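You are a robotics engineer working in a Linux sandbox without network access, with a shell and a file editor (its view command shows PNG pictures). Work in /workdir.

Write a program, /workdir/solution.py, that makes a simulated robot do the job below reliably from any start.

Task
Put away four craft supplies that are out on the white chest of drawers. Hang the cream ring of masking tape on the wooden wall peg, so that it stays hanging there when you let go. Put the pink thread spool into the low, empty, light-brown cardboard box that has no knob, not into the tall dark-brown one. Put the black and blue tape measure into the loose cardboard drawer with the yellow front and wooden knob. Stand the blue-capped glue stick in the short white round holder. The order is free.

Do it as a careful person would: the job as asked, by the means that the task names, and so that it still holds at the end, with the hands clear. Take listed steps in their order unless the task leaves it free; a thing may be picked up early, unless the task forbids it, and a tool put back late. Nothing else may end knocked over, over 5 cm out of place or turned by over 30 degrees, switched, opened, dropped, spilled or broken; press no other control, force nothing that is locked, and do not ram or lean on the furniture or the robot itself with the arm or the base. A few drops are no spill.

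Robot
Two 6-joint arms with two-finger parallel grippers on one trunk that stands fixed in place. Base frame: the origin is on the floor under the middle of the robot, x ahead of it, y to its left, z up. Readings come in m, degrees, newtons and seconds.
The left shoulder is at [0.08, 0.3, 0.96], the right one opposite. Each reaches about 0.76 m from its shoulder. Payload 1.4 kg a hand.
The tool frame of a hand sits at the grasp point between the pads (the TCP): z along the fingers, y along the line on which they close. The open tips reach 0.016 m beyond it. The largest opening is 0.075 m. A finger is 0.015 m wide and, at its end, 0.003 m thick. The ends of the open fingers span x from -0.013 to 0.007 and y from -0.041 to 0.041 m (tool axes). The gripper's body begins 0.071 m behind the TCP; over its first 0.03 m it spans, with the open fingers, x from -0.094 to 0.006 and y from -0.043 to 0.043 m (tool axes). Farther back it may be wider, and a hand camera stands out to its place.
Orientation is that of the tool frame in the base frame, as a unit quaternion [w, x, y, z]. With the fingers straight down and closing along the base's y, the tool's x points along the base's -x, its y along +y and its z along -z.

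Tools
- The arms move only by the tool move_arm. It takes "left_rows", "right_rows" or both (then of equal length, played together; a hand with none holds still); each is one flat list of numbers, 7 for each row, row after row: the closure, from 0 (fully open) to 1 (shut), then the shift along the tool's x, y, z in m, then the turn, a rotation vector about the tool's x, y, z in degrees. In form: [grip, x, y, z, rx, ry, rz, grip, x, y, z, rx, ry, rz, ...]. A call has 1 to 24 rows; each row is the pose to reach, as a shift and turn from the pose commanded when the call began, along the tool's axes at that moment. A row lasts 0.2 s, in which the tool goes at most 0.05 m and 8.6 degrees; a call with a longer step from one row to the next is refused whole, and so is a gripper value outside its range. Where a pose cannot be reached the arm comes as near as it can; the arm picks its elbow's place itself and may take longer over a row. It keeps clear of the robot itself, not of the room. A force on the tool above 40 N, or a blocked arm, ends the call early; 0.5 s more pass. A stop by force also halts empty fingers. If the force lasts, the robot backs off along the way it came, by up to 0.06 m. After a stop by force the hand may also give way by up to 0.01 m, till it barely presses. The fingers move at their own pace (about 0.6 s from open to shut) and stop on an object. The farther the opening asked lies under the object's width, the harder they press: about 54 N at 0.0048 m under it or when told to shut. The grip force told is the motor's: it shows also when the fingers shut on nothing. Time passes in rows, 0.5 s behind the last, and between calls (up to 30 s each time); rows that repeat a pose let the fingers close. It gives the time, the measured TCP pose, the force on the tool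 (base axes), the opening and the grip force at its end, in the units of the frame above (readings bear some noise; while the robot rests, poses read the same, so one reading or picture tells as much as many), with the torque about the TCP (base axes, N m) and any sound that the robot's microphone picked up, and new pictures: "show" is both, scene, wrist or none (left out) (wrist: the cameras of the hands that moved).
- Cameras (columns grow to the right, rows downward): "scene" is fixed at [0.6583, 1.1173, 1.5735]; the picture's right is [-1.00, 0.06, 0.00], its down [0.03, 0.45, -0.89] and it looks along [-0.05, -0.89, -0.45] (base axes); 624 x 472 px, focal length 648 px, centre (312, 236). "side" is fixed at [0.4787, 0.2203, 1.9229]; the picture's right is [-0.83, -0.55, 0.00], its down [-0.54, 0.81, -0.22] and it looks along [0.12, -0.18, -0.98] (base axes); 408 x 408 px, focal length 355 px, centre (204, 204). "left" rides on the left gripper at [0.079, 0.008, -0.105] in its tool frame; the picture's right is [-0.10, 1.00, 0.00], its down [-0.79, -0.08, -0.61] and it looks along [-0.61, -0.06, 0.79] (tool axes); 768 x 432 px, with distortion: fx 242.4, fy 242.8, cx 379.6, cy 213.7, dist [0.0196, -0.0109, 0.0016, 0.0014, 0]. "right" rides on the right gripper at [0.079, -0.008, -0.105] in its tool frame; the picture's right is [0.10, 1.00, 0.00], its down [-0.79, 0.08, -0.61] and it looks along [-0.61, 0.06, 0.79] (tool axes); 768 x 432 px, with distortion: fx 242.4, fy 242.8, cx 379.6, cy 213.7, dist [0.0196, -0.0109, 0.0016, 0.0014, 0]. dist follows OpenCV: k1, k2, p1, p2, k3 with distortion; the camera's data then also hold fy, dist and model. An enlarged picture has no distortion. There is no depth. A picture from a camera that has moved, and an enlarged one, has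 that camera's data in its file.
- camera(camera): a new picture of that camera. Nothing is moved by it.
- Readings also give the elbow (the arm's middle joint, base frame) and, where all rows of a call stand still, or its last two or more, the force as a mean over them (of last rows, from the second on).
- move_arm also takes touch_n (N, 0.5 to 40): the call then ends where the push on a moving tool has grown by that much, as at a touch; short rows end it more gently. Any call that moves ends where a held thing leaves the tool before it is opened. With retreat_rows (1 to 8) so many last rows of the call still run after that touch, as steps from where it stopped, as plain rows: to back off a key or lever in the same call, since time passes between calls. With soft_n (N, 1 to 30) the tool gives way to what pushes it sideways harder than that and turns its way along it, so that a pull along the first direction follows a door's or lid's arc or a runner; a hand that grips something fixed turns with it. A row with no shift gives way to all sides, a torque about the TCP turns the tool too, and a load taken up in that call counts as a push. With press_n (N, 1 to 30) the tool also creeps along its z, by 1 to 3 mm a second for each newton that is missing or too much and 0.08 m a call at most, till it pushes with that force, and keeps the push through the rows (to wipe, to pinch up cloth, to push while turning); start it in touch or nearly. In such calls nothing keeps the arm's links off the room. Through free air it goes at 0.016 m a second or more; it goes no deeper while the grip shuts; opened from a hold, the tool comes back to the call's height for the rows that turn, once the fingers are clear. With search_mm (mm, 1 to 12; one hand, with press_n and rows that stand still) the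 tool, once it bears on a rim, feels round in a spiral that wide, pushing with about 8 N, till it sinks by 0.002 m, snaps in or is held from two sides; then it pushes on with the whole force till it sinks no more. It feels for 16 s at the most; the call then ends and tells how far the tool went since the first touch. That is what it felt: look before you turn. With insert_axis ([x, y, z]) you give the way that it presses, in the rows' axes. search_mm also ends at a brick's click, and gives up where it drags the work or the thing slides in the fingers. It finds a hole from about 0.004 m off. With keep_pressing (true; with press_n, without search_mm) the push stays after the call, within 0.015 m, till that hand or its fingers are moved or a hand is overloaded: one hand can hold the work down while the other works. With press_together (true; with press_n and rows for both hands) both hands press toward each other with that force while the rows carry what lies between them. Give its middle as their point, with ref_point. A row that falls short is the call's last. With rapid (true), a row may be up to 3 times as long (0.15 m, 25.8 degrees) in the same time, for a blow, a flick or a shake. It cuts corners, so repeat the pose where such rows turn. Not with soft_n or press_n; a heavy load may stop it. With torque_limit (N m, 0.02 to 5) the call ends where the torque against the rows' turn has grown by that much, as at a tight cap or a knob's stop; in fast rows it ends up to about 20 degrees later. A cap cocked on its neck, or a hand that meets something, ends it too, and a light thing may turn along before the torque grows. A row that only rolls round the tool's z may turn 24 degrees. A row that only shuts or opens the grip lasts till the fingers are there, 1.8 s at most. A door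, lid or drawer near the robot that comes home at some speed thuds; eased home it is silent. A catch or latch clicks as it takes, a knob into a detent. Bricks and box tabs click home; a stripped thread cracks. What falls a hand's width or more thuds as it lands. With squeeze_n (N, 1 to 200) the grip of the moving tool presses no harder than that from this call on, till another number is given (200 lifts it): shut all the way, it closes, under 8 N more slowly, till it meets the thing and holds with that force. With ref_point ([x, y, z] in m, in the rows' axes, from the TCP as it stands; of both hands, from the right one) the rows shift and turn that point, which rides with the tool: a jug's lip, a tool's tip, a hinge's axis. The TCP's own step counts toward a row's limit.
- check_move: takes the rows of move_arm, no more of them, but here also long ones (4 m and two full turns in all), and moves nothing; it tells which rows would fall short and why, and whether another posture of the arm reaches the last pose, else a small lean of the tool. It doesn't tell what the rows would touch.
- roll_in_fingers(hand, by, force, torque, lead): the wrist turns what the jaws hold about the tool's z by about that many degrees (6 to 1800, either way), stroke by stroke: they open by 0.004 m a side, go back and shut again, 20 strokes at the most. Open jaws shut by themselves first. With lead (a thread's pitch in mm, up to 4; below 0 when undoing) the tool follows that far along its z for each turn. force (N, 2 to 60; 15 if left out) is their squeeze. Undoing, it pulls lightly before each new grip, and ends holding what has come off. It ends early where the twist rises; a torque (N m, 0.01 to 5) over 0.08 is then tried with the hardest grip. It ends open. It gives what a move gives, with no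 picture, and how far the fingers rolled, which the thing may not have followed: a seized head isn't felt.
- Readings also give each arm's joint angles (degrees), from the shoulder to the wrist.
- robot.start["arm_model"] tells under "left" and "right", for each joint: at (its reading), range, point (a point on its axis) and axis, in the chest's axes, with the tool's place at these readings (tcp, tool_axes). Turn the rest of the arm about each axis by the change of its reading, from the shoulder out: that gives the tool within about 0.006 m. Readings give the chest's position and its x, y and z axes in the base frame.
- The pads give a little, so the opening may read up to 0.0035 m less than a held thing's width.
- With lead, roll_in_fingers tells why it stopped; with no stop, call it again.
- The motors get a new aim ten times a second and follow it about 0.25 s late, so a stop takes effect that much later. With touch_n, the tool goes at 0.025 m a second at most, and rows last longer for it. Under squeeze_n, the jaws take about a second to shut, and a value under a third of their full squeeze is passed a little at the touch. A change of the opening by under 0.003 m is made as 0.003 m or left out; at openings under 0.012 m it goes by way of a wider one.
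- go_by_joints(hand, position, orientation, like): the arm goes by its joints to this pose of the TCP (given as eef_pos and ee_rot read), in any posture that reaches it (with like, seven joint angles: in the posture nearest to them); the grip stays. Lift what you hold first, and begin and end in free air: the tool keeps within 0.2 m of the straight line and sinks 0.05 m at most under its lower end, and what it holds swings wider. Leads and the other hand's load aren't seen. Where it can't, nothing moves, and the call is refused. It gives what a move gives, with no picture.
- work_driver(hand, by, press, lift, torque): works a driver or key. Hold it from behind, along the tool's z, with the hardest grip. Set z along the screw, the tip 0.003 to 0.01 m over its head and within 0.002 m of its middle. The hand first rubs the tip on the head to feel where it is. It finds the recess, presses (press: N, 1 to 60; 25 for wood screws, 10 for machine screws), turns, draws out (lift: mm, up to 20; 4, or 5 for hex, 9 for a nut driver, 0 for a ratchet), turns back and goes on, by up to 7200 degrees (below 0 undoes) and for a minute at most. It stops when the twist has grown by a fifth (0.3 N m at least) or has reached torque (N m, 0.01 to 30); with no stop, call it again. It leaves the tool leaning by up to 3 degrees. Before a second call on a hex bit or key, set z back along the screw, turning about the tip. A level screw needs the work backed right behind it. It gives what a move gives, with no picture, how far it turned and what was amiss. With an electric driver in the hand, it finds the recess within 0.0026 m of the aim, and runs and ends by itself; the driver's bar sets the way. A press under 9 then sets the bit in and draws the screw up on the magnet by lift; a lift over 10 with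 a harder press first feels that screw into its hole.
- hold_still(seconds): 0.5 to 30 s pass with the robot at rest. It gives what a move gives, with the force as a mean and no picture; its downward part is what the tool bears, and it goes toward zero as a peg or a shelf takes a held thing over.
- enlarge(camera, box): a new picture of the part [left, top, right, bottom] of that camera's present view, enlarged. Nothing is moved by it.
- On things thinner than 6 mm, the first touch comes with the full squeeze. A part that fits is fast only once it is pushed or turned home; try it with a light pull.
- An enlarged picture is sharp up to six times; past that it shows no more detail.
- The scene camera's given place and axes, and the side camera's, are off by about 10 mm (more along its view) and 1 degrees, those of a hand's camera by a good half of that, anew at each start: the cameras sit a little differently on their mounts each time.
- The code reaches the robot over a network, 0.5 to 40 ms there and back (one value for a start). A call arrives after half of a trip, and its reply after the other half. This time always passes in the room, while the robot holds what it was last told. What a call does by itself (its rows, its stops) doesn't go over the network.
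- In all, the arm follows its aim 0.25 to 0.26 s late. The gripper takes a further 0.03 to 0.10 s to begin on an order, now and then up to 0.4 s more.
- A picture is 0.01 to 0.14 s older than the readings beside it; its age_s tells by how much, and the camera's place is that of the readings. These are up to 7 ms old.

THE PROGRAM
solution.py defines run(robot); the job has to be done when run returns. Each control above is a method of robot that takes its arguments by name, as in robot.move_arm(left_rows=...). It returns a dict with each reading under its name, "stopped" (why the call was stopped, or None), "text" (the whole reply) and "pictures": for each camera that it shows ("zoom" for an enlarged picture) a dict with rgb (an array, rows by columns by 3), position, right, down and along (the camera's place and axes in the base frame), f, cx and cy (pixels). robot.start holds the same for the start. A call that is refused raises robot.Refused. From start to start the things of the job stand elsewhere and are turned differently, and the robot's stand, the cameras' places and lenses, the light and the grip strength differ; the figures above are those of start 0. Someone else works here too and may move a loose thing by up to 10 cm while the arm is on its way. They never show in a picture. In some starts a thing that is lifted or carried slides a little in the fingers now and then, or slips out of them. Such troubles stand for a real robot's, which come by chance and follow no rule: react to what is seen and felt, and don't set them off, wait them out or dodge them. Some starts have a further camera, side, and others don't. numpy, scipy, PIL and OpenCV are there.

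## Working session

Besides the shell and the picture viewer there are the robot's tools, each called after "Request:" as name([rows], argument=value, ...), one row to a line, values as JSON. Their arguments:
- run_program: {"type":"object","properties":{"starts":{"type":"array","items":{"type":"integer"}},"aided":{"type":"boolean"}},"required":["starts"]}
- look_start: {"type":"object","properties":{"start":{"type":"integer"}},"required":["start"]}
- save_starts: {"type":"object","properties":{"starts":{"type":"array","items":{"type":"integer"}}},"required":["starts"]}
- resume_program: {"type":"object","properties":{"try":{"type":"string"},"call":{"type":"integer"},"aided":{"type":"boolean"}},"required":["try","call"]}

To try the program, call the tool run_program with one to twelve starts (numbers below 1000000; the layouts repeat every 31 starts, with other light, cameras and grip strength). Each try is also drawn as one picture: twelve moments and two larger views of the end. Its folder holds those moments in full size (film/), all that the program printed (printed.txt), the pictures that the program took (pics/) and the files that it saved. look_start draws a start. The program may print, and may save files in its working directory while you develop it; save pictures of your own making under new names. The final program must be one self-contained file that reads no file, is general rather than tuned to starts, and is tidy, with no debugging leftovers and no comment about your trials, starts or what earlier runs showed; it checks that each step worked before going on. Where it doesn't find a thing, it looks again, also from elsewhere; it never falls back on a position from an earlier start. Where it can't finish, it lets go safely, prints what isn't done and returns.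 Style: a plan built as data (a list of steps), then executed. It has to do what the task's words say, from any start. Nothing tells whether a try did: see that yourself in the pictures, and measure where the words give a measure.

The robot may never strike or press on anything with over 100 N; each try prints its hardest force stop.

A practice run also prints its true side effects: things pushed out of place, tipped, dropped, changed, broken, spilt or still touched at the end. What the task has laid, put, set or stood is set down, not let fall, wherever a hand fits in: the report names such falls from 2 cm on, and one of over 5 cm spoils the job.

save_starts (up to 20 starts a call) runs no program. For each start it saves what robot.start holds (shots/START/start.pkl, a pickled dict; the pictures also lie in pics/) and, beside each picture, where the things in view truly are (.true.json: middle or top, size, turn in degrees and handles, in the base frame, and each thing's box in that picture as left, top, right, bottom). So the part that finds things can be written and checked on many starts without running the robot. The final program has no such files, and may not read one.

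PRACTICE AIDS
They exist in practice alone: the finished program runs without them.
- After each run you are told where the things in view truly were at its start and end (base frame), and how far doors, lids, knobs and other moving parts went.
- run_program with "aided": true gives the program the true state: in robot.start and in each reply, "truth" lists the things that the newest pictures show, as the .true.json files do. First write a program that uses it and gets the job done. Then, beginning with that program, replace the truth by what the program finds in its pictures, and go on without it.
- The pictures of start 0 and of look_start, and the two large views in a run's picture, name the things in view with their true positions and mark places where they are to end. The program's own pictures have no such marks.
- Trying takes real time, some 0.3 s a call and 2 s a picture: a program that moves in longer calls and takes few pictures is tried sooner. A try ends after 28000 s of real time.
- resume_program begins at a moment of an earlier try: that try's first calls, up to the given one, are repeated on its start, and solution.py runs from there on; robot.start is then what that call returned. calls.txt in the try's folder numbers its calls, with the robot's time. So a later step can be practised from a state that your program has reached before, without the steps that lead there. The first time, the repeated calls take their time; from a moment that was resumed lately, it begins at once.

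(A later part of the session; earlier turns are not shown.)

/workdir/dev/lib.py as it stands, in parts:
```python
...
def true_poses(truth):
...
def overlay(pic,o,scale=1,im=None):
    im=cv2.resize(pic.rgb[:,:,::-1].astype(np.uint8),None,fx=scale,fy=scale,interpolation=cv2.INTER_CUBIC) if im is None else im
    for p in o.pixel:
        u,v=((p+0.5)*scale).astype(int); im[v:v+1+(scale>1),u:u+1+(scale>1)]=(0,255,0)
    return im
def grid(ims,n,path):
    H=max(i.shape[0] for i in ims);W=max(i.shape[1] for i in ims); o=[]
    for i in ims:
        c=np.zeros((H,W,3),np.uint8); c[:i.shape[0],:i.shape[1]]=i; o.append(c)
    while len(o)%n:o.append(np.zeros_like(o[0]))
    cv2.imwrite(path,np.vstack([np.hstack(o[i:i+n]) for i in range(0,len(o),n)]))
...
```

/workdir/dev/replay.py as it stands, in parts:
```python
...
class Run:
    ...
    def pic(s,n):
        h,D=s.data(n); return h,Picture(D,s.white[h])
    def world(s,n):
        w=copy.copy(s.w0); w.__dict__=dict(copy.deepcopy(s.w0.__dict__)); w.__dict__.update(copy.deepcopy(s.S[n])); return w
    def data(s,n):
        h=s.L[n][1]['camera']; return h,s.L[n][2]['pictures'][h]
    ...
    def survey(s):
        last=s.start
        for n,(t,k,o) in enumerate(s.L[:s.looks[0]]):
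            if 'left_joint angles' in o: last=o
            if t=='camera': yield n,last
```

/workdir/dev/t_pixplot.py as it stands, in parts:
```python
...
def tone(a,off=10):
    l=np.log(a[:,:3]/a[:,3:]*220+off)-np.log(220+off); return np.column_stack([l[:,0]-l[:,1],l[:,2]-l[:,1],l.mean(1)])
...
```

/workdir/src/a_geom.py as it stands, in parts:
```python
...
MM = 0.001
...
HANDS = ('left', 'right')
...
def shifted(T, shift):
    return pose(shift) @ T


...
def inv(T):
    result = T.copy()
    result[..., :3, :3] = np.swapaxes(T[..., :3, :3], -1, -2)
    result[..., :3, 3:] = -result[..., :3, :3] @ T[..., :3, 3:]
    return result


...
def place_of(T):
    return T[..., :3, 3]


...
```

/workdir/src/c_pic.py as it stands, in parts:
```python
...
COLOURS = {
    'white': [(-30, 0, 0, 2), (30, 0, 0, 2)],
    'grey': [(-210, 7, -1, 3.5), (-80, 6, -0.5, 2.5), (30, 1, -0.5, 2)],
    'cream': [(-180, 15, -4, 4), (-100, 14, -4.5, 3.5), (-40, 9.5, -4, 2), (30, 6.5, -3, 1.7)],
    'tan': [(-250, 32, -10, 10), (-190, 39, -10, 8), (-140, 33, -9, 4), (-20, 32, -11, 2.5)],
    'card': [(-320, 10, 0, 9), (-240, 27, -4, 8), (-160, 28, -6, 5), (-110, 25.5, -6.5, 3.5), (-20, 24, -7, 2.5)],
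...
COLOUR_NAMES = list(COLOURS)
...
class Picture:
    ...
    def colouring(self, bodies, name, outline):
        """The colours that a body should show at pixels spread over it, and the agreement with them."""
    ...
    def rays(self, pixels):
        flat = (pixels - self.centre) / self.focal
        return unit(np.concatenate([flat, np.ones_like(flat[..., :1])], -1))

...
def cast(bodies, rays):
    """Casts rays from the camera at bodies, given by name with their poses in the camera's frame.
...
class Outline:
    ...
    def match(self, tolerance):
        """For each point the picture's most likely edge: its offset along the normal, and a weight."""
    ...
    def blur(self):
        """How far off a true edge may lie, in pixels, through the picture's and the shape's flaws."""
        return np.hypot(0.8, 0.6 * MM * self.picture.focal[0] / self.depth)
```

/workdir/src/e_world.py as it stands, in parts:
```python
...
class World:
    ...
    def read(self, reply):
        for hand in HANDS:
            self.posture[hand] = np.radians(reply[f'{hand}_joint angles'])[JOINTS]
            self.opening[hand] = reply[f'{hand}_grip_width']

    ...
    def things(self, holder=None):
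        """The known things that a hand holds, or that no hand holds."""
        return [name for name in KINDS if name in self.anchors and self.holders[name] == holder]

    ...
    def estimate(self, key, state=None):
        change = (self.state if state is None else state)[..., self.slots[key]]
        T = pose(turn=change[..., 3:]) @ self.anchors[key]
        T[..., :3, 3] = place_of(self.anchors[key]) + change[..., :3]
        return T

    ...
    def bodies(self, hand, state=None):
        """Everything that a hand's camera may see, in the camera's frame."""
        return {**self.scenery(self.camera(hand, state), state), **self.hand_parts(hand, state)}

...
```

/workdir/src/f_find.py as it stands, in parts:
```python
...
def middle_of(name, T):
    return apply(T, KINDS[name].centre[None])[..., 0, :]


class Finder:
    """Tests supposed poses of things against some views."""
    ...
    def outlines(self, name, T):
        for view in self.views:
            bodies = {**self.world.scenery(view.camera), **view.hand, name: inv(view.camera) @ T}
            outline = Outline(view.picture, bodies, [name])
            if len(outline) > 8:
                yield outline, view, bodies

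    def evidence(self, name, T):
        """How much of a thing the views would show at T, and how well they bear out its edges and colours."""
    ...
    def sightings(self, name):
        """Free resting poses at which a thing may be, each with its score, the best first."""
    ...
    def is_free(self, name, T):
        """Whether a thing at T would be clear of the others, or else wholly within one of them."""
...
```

View /workdir/view/a.png

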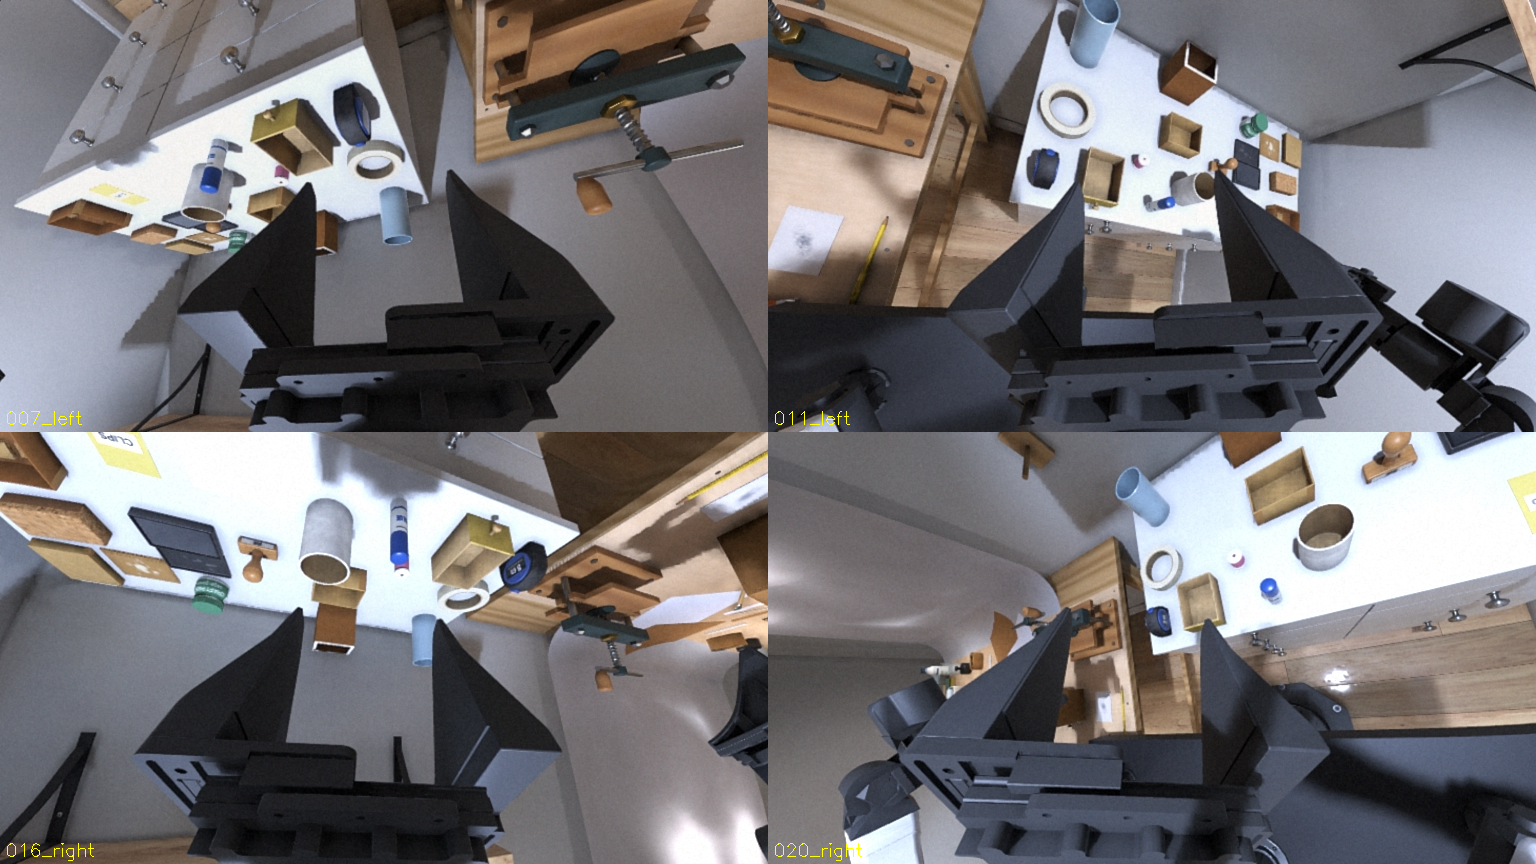

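```bash
cd /workdir && export OMP_NUM_THREADS=1 OPENBLAS_NUM_THREADS=1; cat > dev/t_dbg.py <<'EOF'
exec(open('/workdir/dev/replay.py').read())
R=Run(sys.argv[1]); names=sys.argv[2].split(',')
for n in map(int,sys.argv[3:]):
    w=R.world(-n); h,p=R.pic(n); v=w.view(h,p); F=Finder(w,[v]); F.is_free=lambda *a:True
    for name in names:
        S=F.sightings(name)
        print(n,name,*['%.2f %s free%d'%(s,(middle_of(name,T)/MM).round(),Finder(w,[v]).is_free(name,T)) for s,T in S[:3]])
        for s,T in S[:1]:
            for o,view,B in F.outlines(name,T):
                c=p.colouring(B,name,o.pixel); print('    edges %.2f'%o.match(1.5)[1].mean(),[(COLOUR_NAMES[int(i)],round(float(c[c[:,0]==i,1].mean()),2)) for i in np.unique(c[:,0])])
EOF
python dev/t_dbg.py 009_start40 "box,measure,tall box" 23 28 35
```

```text
23 box 0.06 [ 265. -359.   25.] free1 0.06 [ 266. -361.   25.] free1 0.02 [ 356. -736.   25.] free1
    edges 0.10 [('tan', 0.6)]
23 measure 0.12 [ 474. -276.   33.] free1 0.11 [ 451. -930.   33.] free1 0.09 [ 474. -282.   33.] free1
    edges 0.18 [('blue', 0.07), ('black', 0.73)]
23 tall box 0.06 [ 414. -332.   54.] free1 0.06 [ 412. -331.   54.] free1 0.01 [ 104. -762.   54.] free1
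    edges 0.11 [('brown', 0.54)]
28 box 0.08 [ 254. -353.   25.] free1 0.05 [ 243. -343.   25.] free1 0.02 [ 18. -27.  25.] free1
    edges 0.15 [('tan', 0.5)]
28 measure 0.14 [ 78. -49.  33.] free1 0.11 [ 81. -49.  33.] free1 0.02 [  45. -270.   33.] free1
    edges 0.30 [('blue', 0.5), ('black', 0.42)]
28 tall box 0.06 [ 413. -326.   54.] free1 0.06 [ 411. -321.   54.] free1
    edges 0.12 [('brown', 0.53)]
35 box 0.16 [ 277. -359.   25.] free1 0.12 [ 270. -349.   25.] free1 0.02 [ 395. -848.   25.] free1
    edges 0.21 [('tan', 0.73)]
35 measure 0.10 [ 78. -53.  33.] free1 0.09 [ 464. -274.   33.] free1 0.08 [ 460. -267.   33.] free1
    edges 0.18 [('blue', 0.58), ('black', 0.54)]
35 tall box 0.03 [ 459. -337.   54.] free1 0.03 [ 485. -297.   54.] free1 0.01 [  77. -640.   54.] free1
    edges 0.07 [('brown', 0.51)]
```

```bash
cd /workdir && export OMP_NUM_THREADS=1 OPENBLAS_NUM_THREADS=1; cat > dev/t_dbg2.py <<'EOF'
exec(open('/workdir/dev/replay.py').read())
R=Run(sys.argv[1]); names=sys.argv[2].split(','); ims=[]
for n in map(int,sys.argv[3:]):
    w=R.world(-n); h,p=R.pic(n); p.rgb=p.rgb.clip(0,255); v=w.view(h,p); F=Finder(w,[v])
    TP=true_poses(R.L[n][2]['truth']); 
    for T in TP.values():
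        if T.ndim==2: T[:3,3]-=R.origin
    off=np.mean([place_of(w.estimate(k))-place_of(TP[k]) for k in ('glue','ring','spool') if k in TP],0)
    for name in names:
        if name not in TP: continue
        T=shifted(TP[name],off)
        for o,view,B in F.outlines(name,T):
            c=p.colouring(B,name,o.pixel); print(n,name,F.evidence(name,T),'edges %.2f'%o.match(1.5)[1].mean(),[(COLOUR_NAMES[int(i)],round(float(c[c[:,0]==i,1].mean()),2)) for i in np.unique(c[:,0])])
            cx,cy=o.pixel.mean(0).astype(int); im=overlay(p,o,4); x0=max(0,cx*4-200); y0=max(0,cy*4-200); ims.append(im[y0:y0+400,x0:x0+400])
grid(ims,4,'/workdir/view/a.png')
EOF
python dev/t_dbg2.py 009_start40 "box,measure" 21 23 28 35
```

```text
21 box (np.float64(0.8790322580645161), np.float64(0.10831117737996383)) edges 0.21 [('tan', 0.5)]
21 measure (np.float64(0.8522727272727273), np.float64(0.0770102294087574)) edges 0.19 [('blue', 0.33), ('black', 0.42)]
23 box (np.float64(0.8359375), np.float64(0.18535405771944713)) edges 0.31 [('tan', 0.58)]
23 measure (np.float64(0.8299319727891157), np.float64(0.09662598076886571)) edges 0.22 [('blue', 0.35), ('black', 0.53)]
28 box (np.float64(0.9191919191919192), np.float64(0.10824242133163746)) edges 0.20 [('tan', 0.52)]
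28 measure (np.float64(0.8734177215189873), np.float64(0.10599858812825418)) edges 0.25 [('blue', 0.46), ('black', 0.36)]
35 box (np.float64(0.5179856115107914), np.float64(0.2437876788190615)) edges 0.36 [('tan', 0.68)]
35 measure (np.float64(0.816), np.float64(0.10319173345789309)) edges 0.22 [('blue', 0.36), ('black', 0.57)]
```

View /workdir/view/a.png

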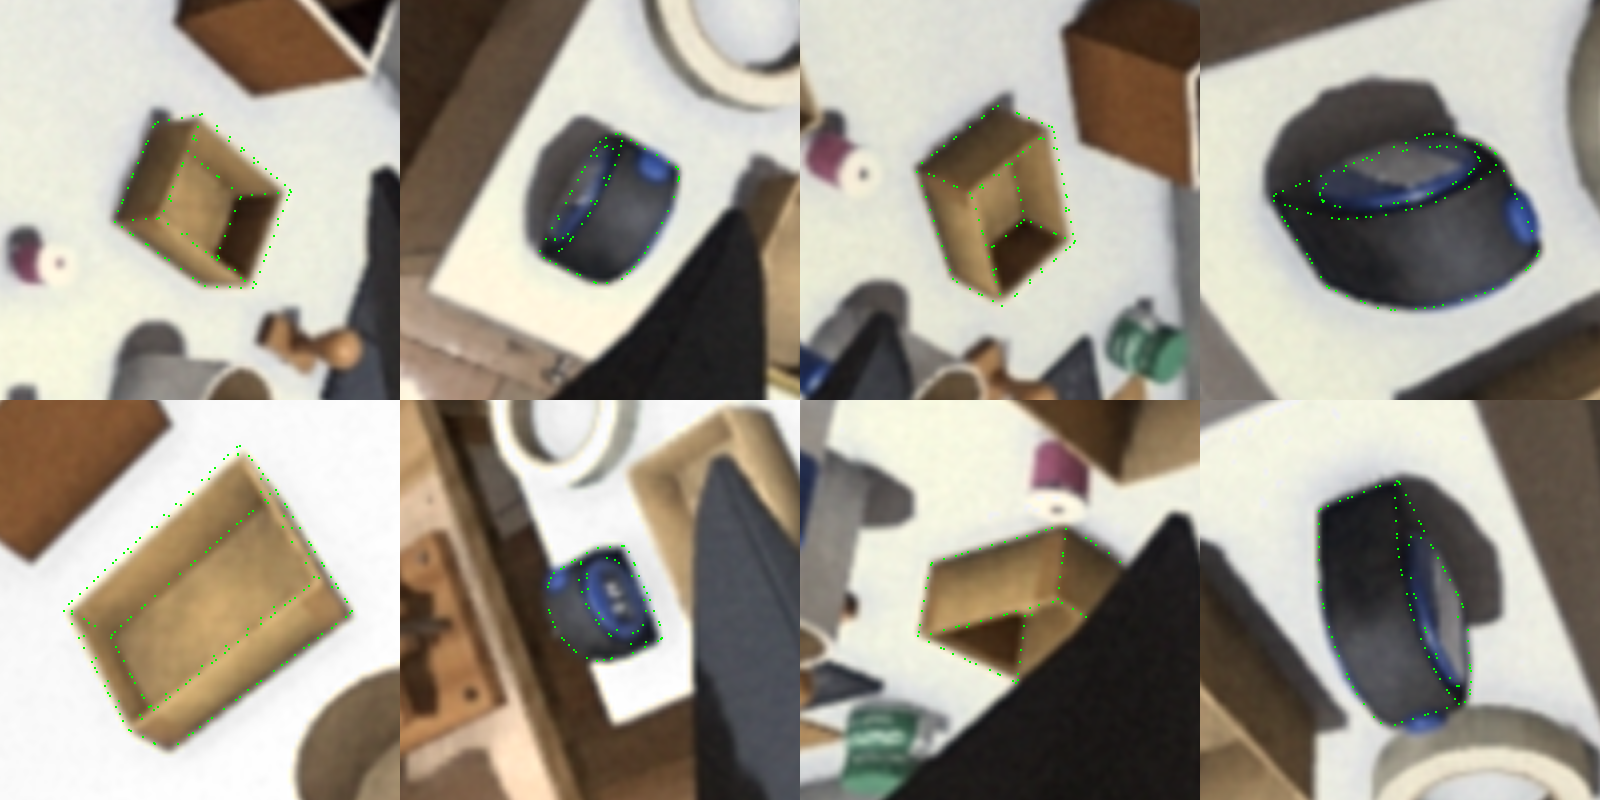

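```bash
cd /workdir && export OMP_NUM_THREADS=1 OPENBLAS_NUM_THREADS=1; cat > dev/t_tone.py <<'EOF'
# per run and camera: median residual (warmth, tint) of each colour against its curve, at true poses
exec(open('/workdir/dev/replay.py').read())
for d in sys.argv[1:]:
    R=Run(d); acc={}
    for n in R.looks[:14]:
        if not R.L[n][2].get('truth'): continue
        w=R.world(-n); h,p=R.pic(n); v=w.view(h,p)
        TP={k:T for k,T in true_poses(R.L[n][2]['truth']).items() if T.ndim==2 and abs(T[2,3]-0.84)<0.002}
        for T in TP.values(): T[:3,3]-=R.origin
        ks=[k for k in ('glue','ring','spool','holder') if k in TP and k in w.things()]
        if not ks: continue
        off=np.median([place_of(w.estimate(k))-place_of(TP[k]) for k in ks],0)
        B=w.bodies(h)
        for k,T in TP.items():
            if not w.holders.get(k): B[k]=inv(v.camera)@shifted(T,off)
        px=np.mgrid[0:768:2,0:432:2].T; _,col,own=cast(B,p.rays(px.reshape(-1,2))); col=col.reshape(px.shape[:2]); own=own.reshape(px.shape[:2])
        for i,k in enumerate(B):
            if k in ('palm','finger+','finger-','chest','stamp'): continue
            for c in np.unique(col[own==i]):
                m=ndimage.binary_erosion((own==i)&(col==c)); t=p.tone[::2,::2][m]
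                acc.setdefault((h,k,COLOUR_NAMES[c]),[]).append(t)
    for h in HANDS:
        out=[]
        for (hh,k,c),t in sorted(acc.items()):
            t=np.vstack(t)
            if hh!=h or len(t)<30: continue
            lv,a,b,s=np.transpose(COLOURS[c]); out.append('%s.%s %.0f,%.0f'%(k[:3],c[:3],np.median(t[:,1]-np.interp(t[:,0],lv,a)),np.median(t[:,2]-np.interp(t[:,0],lv,b))))
        print(d[4:],h[0],*out,sep='|')
EOF
timeout 500 python dev/t_tone.py 009_start40 009_start41 009_start62 009_start65 009_start70 009_start84
```

```text
start40|l|box.tan -3,2|dra.car -2,2|dra.tan -5,3|dra.yel -2,0|glu.blu -0,-0|glu.gre -3,0|hol.car -2,2|hol.gre -1,0|mea.bla -4,2|mea.blu 31,-6|rin.buf -3,2|rin.cre -2,1|spo.gre 3,-2|spo.pin -2,1|tum.sky 0,-0
start40|r|box.tan -5,2|dra.car -4,1|dra.yel -3,1|glu.blu -1,-1|glu.gre -7,1|hol.car -4,3|hol.gre -3,0|mea.bla -4,1|mea.blu 18,-2|peg.woo -3,-1|rin.buf -5,1|rin.cre -5,1|spo.gre -2,1|spo.pin -5,-2|tum.sky -3,0
start41|l|box.tan -0,-0|dra.car 3,-1|dra.tan 1,1|dra.yel 3,-2|glu.blu 2,-1|glu.gre -0,-0|hol.car 3,-0|hol.gre 1,-0|mea.bla 1,-1|peg.woo 1,-2|rin.buf -1,-0|rin.cre 0,-0|spo.gre -2,1|spo.pin -0,-1|tal.bro 1,-0|tum.sky 1,-1
start41|r|box.tan 1,-0|dra.car -0,-0|dra.tan -4,1|dra.yel 2,-1|glu.blu 5,-1|glu.gre 1,-1|hol.car 0,-0|hol.gre 1,-1|mea.bla 0,-0|mea.blu 7,3|rin.buf -0,-0|rin.cre -1,0|spo.gre 2,-0|spo.pin 1,-1|tal.bro 3,-0|tum.sky -0,-1
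start62|l|box.tan -1,0|dra.car 3,0|dra.tan 2,1|dra.yel 3,-1|glu.blu 4,-0|glu.gre -1,-0|hol.car 2,0|hol.gre 0,0|mea.bla 0,0|peg.woo 2,-1|rin.buf -2,0|rin.cre -1,0|spo.gre -2,0|spo.pin -1,0|tal.bro 0,0|tum.sky 0,-0
start62|r|box.tan -0,1|dra.car -1,1|dra.tan -3,2|dra.yel 3,-1|glu.blu 5,-1|glu.gre 0,-0|hol.car -1,1|hol.gre 1,-0|mea.bla -1,1|mea.blu 4,3|rin.buf -1,1|rin.cre -1,0|spo.gre -1,1|spo.pin -2,0|tal.bro 1,0|tum.sky -1,-0
start65|l|box.tan -0,-0|dra.car 1,-1|dra.tan -3,1|dra.yel 2,-1|glu.blu -1,-1|glu.gre -1,-1|hol.car 2,-0|hol.gre 0,-1|mea.bla 0,-1|mea.blu 22,-3|peg.woo -0,-2|rin.buf -1,-0|rin.cre -1,-0|spo.gre -2,1|tal.bro -1,-0|tum.sky 1,-1
start65|r|box.tan 0,-0|dra.car -0,-1|glu.blu 5,-2|glu.gre 2,-1|hol.car -0,0|hol.gre 1,-1|rin.cre -2,0|spo.gre -3,1|tal.bro 2,-0|tum.sky -0,-1
start70|l|box.tan 0,0|dra.car 1,-1|dra.tan -1,1|dra.yel 2,-0|glu.blu 1,-1|glu.gre -1,-0|hol.car 2,0|hol.gre 1,-0|mea.bla -1,-0|rin.buf -2,1|rin.cre 1,0|spo.gre -3,1|spo.pin -0,0|tal.bro 0,1|tum.sky 1,-0
start70|r|box.tan 1,-0|dra.car -0,-0|dra.tan -2,1|dra.yel 4,-2|glu.blu 6,-1|glu.gre 2,-1|hol.car 1,0|hol.gre 1,-1|mea.bla 0,-0|mea.blu 9,2|peg.woo 3,-1|rin.buf 0,-0|rin.cre -1,-0|spo.gre -1,0|spo.pin 2,-1|tal.bro 3,-0|tum.sky 0,-0
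start84|l|box.tan -1,0|dra.car -0,0|dra.tan -9,4|dra.yel -1,2|glu.blu 2,-1|glu.gre -2,-0|hol.car 0,1|hol.gre -1,-0|mea.bla -1,1|rin.buf -0,0|rin.cre -2,1|spo.gre -2,0|spo.pin -2,1|tal.bro -0,0|tum.sky -1,-0
start84|r
```

```bash
cd /workdir && export OMP_NUM_THREADS=1 OPENBLAS_NUM_THREADS=1; cat > dev/t_clip.py <<'EOF'
exec(open('/workdir/dev/replay.py').read())
R=Run('009_start40')
for n in [n for n,_ in R.survey()]+R.looks[:10]:
    h,D=R.data(n); rgb=cv2.blur(D['rgb'],(7,7)).astype(float); yy,xx=np.mgrid[:432,:768]; r=np.hypot(xx-384,yy-216)
    out=[]
    for a,b in ((0,100),(100,200),(200,300),(300,450)):
        m=(r>=a)&(r<b); v=rgb[m]; k=v.sum(1)>=np.percentile(v.sum(1),99.5); out.append(v[k].mean(0).round())
    print(n,h,*out)
EOF
python dev/t_clip.py
```

```text
6 left [228. 237. 241.] [244. 243. 241.] [244. 242. 241.] [244. 242. 241.]
9 left [251. 249. 248.] [231. 241. 249.] [228. 210. 201.] [230. 231. 248.]
13 right [248. 254. 254.] [254. 255. 255.] [254. 255. 255.] [254. 254. 254.]
16 right [252. 254. 254.] [254. 255. 255.] [255. 255. 255.] [255. 255. 255.]
19 left [214. 223. 242.] [230. 239. 244.] [239. 245. 244.] [247. 246. 244.]
21 left [244. 242. 241.] [240. 242. 241.] [197. 205. 227.] [231. 235. 241.]
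23 left [219. 228. 230.] [228. 231. 230.] [223. 231. 232.] [234. 232. 231.]
25 left [205. 215. 237.] [227. 236. 237.] [241. 239. 238.] [235. 239. 238.]
28 right [250. 254. 255.] [254. 254. 254.] [255. 255. 255.] [255. 255. 255.]
30 right [234. 215. 198.] [255. 255. 255.] [255. 255. 255.] [254. 254. 254.]
32 right [254. 245. 221.] [255. 255. 255.] [255. 255. 255.] [255. 255. 255.]
35 left [224. 234. 244.] [240. 246. 245.] [247. 246. 245.] [241. 246. 244.]
38 left [238. 237. 236.] [220. 229. 236.] [216. 199. 191.] [218. 219. 236.]
42 right [255. 255. 255.] [255. 255. 255.] [255. 255. 255.] [255. 255. 255.]
```

```bash
cd /workdir && cut -c1-200 runs/009_start70/dev.txt | grep -E 'PLAN glue|SETBACK there|put glue|BEAR' | head -20; echo; cut -c1-200 runs/009_start84/dev.txt | grep -B8 'SETBACK the peg' | grep -v '   #'; echo;  cut -c1-220 runs/009_start40/dev.txt | grep -B5 -A3 'SETBACK the glue'| grep -v '   #'
```

```text
[  3]    put glue [  52.7 -302.1   48.8] tilt 0 ()
[ 11] BEARINGS missing set() spool[ 153.4 -249.7    0.1] glue[  52.7 -300.3   -0.2] measure[ 71.2 -51.2   0.2] ring[212.6 -69.4   0.2] tumbler[371.4 -79.3   0.3] holder[ 111.8 -390.    -0.1] tall box[
[ 37] PLAN glue holder left 6.9 [ 0.  0. 87.] pitch -73 gap 11 lean 1 [ 7.6  0.4 11.4 12.6]
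[ 41] PLAN glue holder right 2.4 [ 0.   0.  86.7] pitch -23 gap 16 lean 0 [4.1 0.  0.3 0. ]
[ 45]    put glue [11.8  0.1 37.9] tilt 157 ('right',)
[ 47] REPLAN glue holder 1.2 lean 0 [ 2.4  0.4  0.  38.2]
[ 52]    put glue [ 113.  -390.8   52. ] tilt 2 ()
[ 54]    put glue [ 185.3 -361.    12. ] tilt 90 ()
[ 66] SETBACK there is no way to take the glue
[ 80] SETBACK there is no way to take the glue
[ 93] SETBACK there is no way to take the glue
[106] SETBACK there is no way to take the glue
[108]    put glue [ 112.9 -399.9   48.8] tilt 0 ()

[ 98] LOOK #130 spo 0.7/0.29 rin 0.8/0.61 tum 0.7/0.59 tal 0.4/0.35 box 0.6/0.43 peg 0.6/0.36
[ 98]    off [-0.2 -0.7 -0.6] [-0.1  0.   0.1]
[ 98]    off [-0.7 -1.6 -0. ] [-0.   0.1 -0.2]
[ 99] LOOK #134 spo 0.8/0.33 rin 0.5/0.65 tum 0.3/0.60 box 0.6/0.41 peg 0.4/0.28
[ 99] SETBACK the peg is not where it was

[290]    off [-2.3 -1.4  3.6] [ 0.3 -0.   0. ]
[290]    off [ 0.2 -0.6 -0.6] [-0.  -0.2 -0.2]
[293] LOOK #188 spo 0.4/0.29(10 -0 1|2/0) !glu 0.6/0.06(9 -0 2|0/0) !mea 0.8/0.00(394 -225 0|0/1) rin 0.8/0.35(8 -2 -2|86/85) tum 0.7/0.18 !hol 0.6/0.00(117 -117 0|0/0) !tal 0.5/0.02 sta 0.8/0.10 peg 0.7/0.17
[293] SETBACK the glue does not show
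[293]    off [-0.5 -1.2  0.9] [-0.2  0.1  0.1]
```

```bash
cd /workdir && export OMP_NUM_THREADS=1 OPENBLAS_NUM_THREADS=1; for d in 41 62 65 70 84; do echo $d; grep -E 'PLAN' runs/009_start$d/dev.txt | cut -c1-110 | awk '$0!~/REPLAN/' | head -14; done | head -70; cat dev/t_moves.py
```

```text
41
[ 18] PLAN measure drawer left 0.7 [ 4.  0. 48.] pitch -22 gap 18 lean 0 [ -0.8   1.1   0.  248.2]
[ 22] PLAN measure drawer right 1.4 [ 8.   0.  47.4] pitch -41 gap 17 lean 0 [-0.   0.6  0.   0. ]
[ 39] PLAN glue holder left 5.9 [ 0.  0. 87.] pitch -74 gap 18 lean 0 [ 0.3 -1.8 13.9  0. ]
[ 43] PLAN glue holder right 1.5 [ 0.   0.  86.6] pitch -23 gap 14 lean 0 [  2.6   0.6   0.3 269.4]
[ 69] PLAN spool box left 66.0
[ 72] PLAN spool box right 2.9 [ 0.   0.  27.7] pitch -36 gap 12 lean 0 [-14.   -1.6   0.2  29.9]
[113] PLAN ring peg left 0.7 [ 0.  47.  23.4] pitch -32 gap 18 lean 1 [36.1]
[113] PLAN ring peg right 838.1
[119] PLAN ring peg left 1.0 [ 0.  47.  22.9] pitch -32 gap 17 lean 0 [34.9]
[119] PLAN ring peg right 842.4
[126] PLAN ring peg left 1.0 [ 0. 47. 24.] pitch -42 gap 18 lean 3 [36.]
[126] PLAN ring peg right 861.3
[132] PLAN ring peg left 1.1 [ 0.  47.  23.8] pitch -45 gap 18 lean 6 [32.9]
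[132] PLAN ring peg right 853.2
62
[ 17] PLAN measure drawer left 1.0 [-8.   0.  47.5] pitch -30 gap 17 lean 0 [ -0.4   0.6   0.  185.7]
[ 21] PLAN measure drawer right 2.2 [ 8.  0. 48.] pitch -70 gap 18 lean 10 [-2.6  0.5  0.   0. ]
[ 37] PLAN glue holder left 7.3 [ 0.  0. 87.] pitch -77 gap 11 lean 0 [-3.1  5.3 14.1  0. ]
[ 41] PLAN glue holder right 1.7 [ 0.  0. 86.] pitch -31 gap 13 lean 0 [  4.3   1.5   0.  334.5]
[ 76] PLAN spool box left 68.5
[ 79] PLAN spool box right 6.6 [ 0.   0.  27.1] pitch -49 gap 15 lean 0 [   5.3   -2.    11.4 1000. ]
[ 80] PLAN spool box left 71.6
[ 83] PLAN spool box right 5.8 [ 0.   0.  23.7] pitch -51 gap 7 lean 1 [ -0.6 -15.6   2.8 666.1]
[121] PLAN ring peg left 2.8 [ 0.  47.  23.5] pitch -33 gap 15 lean 7 [55.2]
[128] PLAN ring peg left 2.8 [ 0.  47.  23.9] pitch -32 gap 16 lean 7 [56.3]
[136] PLAN ring peg left 2.9 [ 0.  47.  23.9] pitch -39 gap 13 lean 11 [51.9]
[172] PLAN spool box left 64.6
[174] PLAN spool box right 11.7 [ 0.   0.  27.5] pitch -32 gap 6 lean 19 [ -8.6  -9.7  10.6 709.4]
[177] PLAN spool box left 64.4
65
[ 20] PLAN measure drawer left 0.9 [-2.4  0.  48. ] pitch -21 gap 17 lean 0 [ -0.    0.6   0.  219.9]
[ 36] PLAN glue holder left 5.8 [ 0.  0. 87.] pitch -71 gap 12 lean 0 [  0.4  -6.7  13.2 249.8]
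[ 40] PLAN glue holder right 2.4 [ 0.   0.  86.9] pitch -44 gap 13 lean 0 [ 6.9 -3.6  0.   0. ]
[ 63] PLAN spool box right 3.8 [ 0.   0.  27.9] pitch -46 gap 4 lean 0 [ -1.6 -11.7   0.  641.2]
[ 79] PLAN spool box right 3.9 [ 0.  0. 28.] pitch -47 gap 10 lean 6 [ -5.8 -10.2   0.  896.7]
[ 93] PLAN spool box right 3.8 [ 0.  0. 28.] pitch -49 gap 6 lean 7 [ -5.5  -8.6   0.  413.9]
[106] PLAN spool box right 4.1 [ 0.  0. 28.] pitch -49 gap 14 lean 7 [-7.3 -7.5  0.  61. ]
[118] PLAN spool box right 3.9 [ 0.  0. 28.] pitch -49 gap 10 lean 7 [ -8.  -10.4   0.  519.4]
[130] PLAN spool box right 4.5 [ 0.  0. 28.] pitch -49 gap 18 lean 0 [ -4.1 -11.5   0.  637.5]
[143] PLAN spool box right 4.0 [ 0.  0. 28.] pitch -50 gap 4 lean 7 [ -9.1 -10.5   0.    0. ]
[156] PLAN spool box right 4.1 [ 0.  0. 28.] pitch -49 gap 14 lean 0 [ -2.5 -12.4   0.  748.6]
[162] PLAN ring peg left 0.8 [ 0.  47.  22.3] pitch -33 gap 18 lean 2 [38.6]
[163] PLAN ring peg right 888.6
[171] PLAN ring peg left 0.7 [ 0.  47.  22.7] pitch -38 gap 18 lean 1 [37.2]
70
[ 18] PLAN measure drawer left 1.0 [ 2.5  0.  45.2] pitch -15 gap 16 lean 0 [ -0.5   0.5   0.  339. ]
[ 21] PLAN measure drawer right 2.6 [-7.7  0.  48. ] pitch -65 gap 13 lean 7 [-2.6 -0.9  0.   0. ]
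[ 37] PLAN glue holder left 6.9 [ 0.  0. 87.] pitch -73 gap 11 lean 1 [ 7.6  0.4 11.4 12.6]
[ 41] PLAN glue holder right 2.4 [ 0.   0.  86.7] pitch -23 gap 16 lean 0 [4.1 0.  0.3 0. ]
[115] PLAN spool box left 10.6 [ 0.   0.  27.4] pitch -41 gap 10 lean 15 [-15.8  -7.3  13.7 265.9]
[117] PLAN spool box right 3.9 [ 0.   0.  24.7] pitch -33 gap 6 lean 0 [ -2.2  -6.    1.5 598.8]
[154] PLAN ring peg left 0.8 [ 0.  47.  23.9] pitch -25 gap 18 lean 1 [32.8]
[155] PLAN ring peg right 852.4
[174] PLAN spool box left 14.7 [ 0.   0.  27.7] pitch -51 gap 6 lean 1 [ 10.1   1.3  18.6 836.9]
[177] PLAN spool box right 3.1 [ 0.  0. 28.] pitch -34 gap 8 lean 2 [ -6.5  -4.2   0.  342.1]
84
[ 18] PLAN measure drawer left 1.5 [ 3.7  0.  48. ] pitch -24 gap 12 lean 0 [ 0.5 -1.2  0.  97.4]
[ 22] PLAN measure drawer right 2.1 [ 1.5  0.  45.8] pitch -37 gap 11 lean 0 [-0.1  1.5  0.  61.8]
[ 67] PLAN glue holder left 6.6 [ 0.  0. 87.] pitch -72 gap 10 lean 0 [ 1.6 -6.  12.   0. ]
[ 72] PLAN glue holder right 1.9 [ 0.  0. 87.] pitch -28 gap 14 lean 0 [  2.7   0.4   0.  199.8]
[ 95] PLAN spool box left 67.3
[ 97] PLAN spool box right 3.2 [ 0.   0.  26.9] pitch -42 gap 18 lean 5 [ -1.4  -5.9   0.6 519.5]
[104] PLAN spool box left 75.4
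[107] PLAN spool box right 3.3 [ 0.  0. 28.] pitch -42 gap 18 lean 0 [  1.6 -11.5   3.3 994.8]
[146] PLAN ring peg left 0.9 [ 0.  47.  23.5] pitch -34 gap 18 lean 2 [36.6]
[146] PLAN ring peg right 861.1
[155] PLAN ring peg left 0.8 [ 0.  47.  23.8] pitch -34 gap 18 lean 0 [35.1]
[155] PLAN ring peg right 873.6
[196] PLAN measure drawer left 1.1 [ 8.   0.  46.8] pitch -22 gap 12 lean 0 [ 0.7 -1.5  0.   0. ]
exec(open('/workdir/dev/replay.py').read())
for d in sys.argv[1:]:
    R=Run(d); last={}; print(d)
    for n in R.looks:
        w=R.world(n)
        for k,t in R.truth(n).items():
            if k in last and not w.holders.get(k) and not last[k][2] and norm(t['c']-last[k][1])>0.0025: print('  ',k,'between',last[k][0],n,last[k][1]/MM,t['c']/MM,t['tilt'])
            last[k]=n,t['c'],w.holders.get(k)
```

```bash
cd /workdir && cut -c1-220 runs/009_start70/dev.txt | grep -v '   #' | grep -A12 'put glue \[ 113' | grep LOOK | head -4; n=$(grep -A4 'put glue \[ 185' runs/009_start70/dev.txt | grep -o 'LOOK #[0-9]*' | head -1 | tr -dc 0-9); echo $n; cp runs/009_start70/look_$(printf %03d $n).jpg view/a.jpg
```

```text
[ 54] LOOK #80 spo 0.6/0.21 mea 0.5/0.24 rin 0.8/0.50 tum 0.8/0.43 hol 0.7/0.20 tal 0.4/0.28 dra 0.3/0.41 box 0.7/0.37 sta 0.8/0.25 peg 1.0/0.39
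[ 68] LOOK #81 spo 0.6/0.20 mea 0.5/0.24 rin 0.8/0.52 tum 0.8/0.42 hol 0.7/0.20 tal 0.4/0.28 dra 0.3/0.41 box 0.7/0.38 sta 0.7/0.26 peg 1.0/0.38
[ 81] LOOK #82 spo 0.6/0.22 mea 0.5/0.24 rin 0.8/0.53 tum 0.8/0.44 hol 0.7/0.19 tal 0.4/0.28 dra 0.3/0.43 box 0.7/0.35 sta 0.7/0.26 peg 1.0/0.40
[ 94] LOOK #83 spo 0.6/0.22 mea 0.5/0.24 rin 0.8/0.53 tum 0.8/0.44 hol 0.7/0.19 tal 0.4/0.28 dra 0.3/0.42 box 0.7/0.35 sta 0.8/0.28 peg 1.0/0.40
80
```

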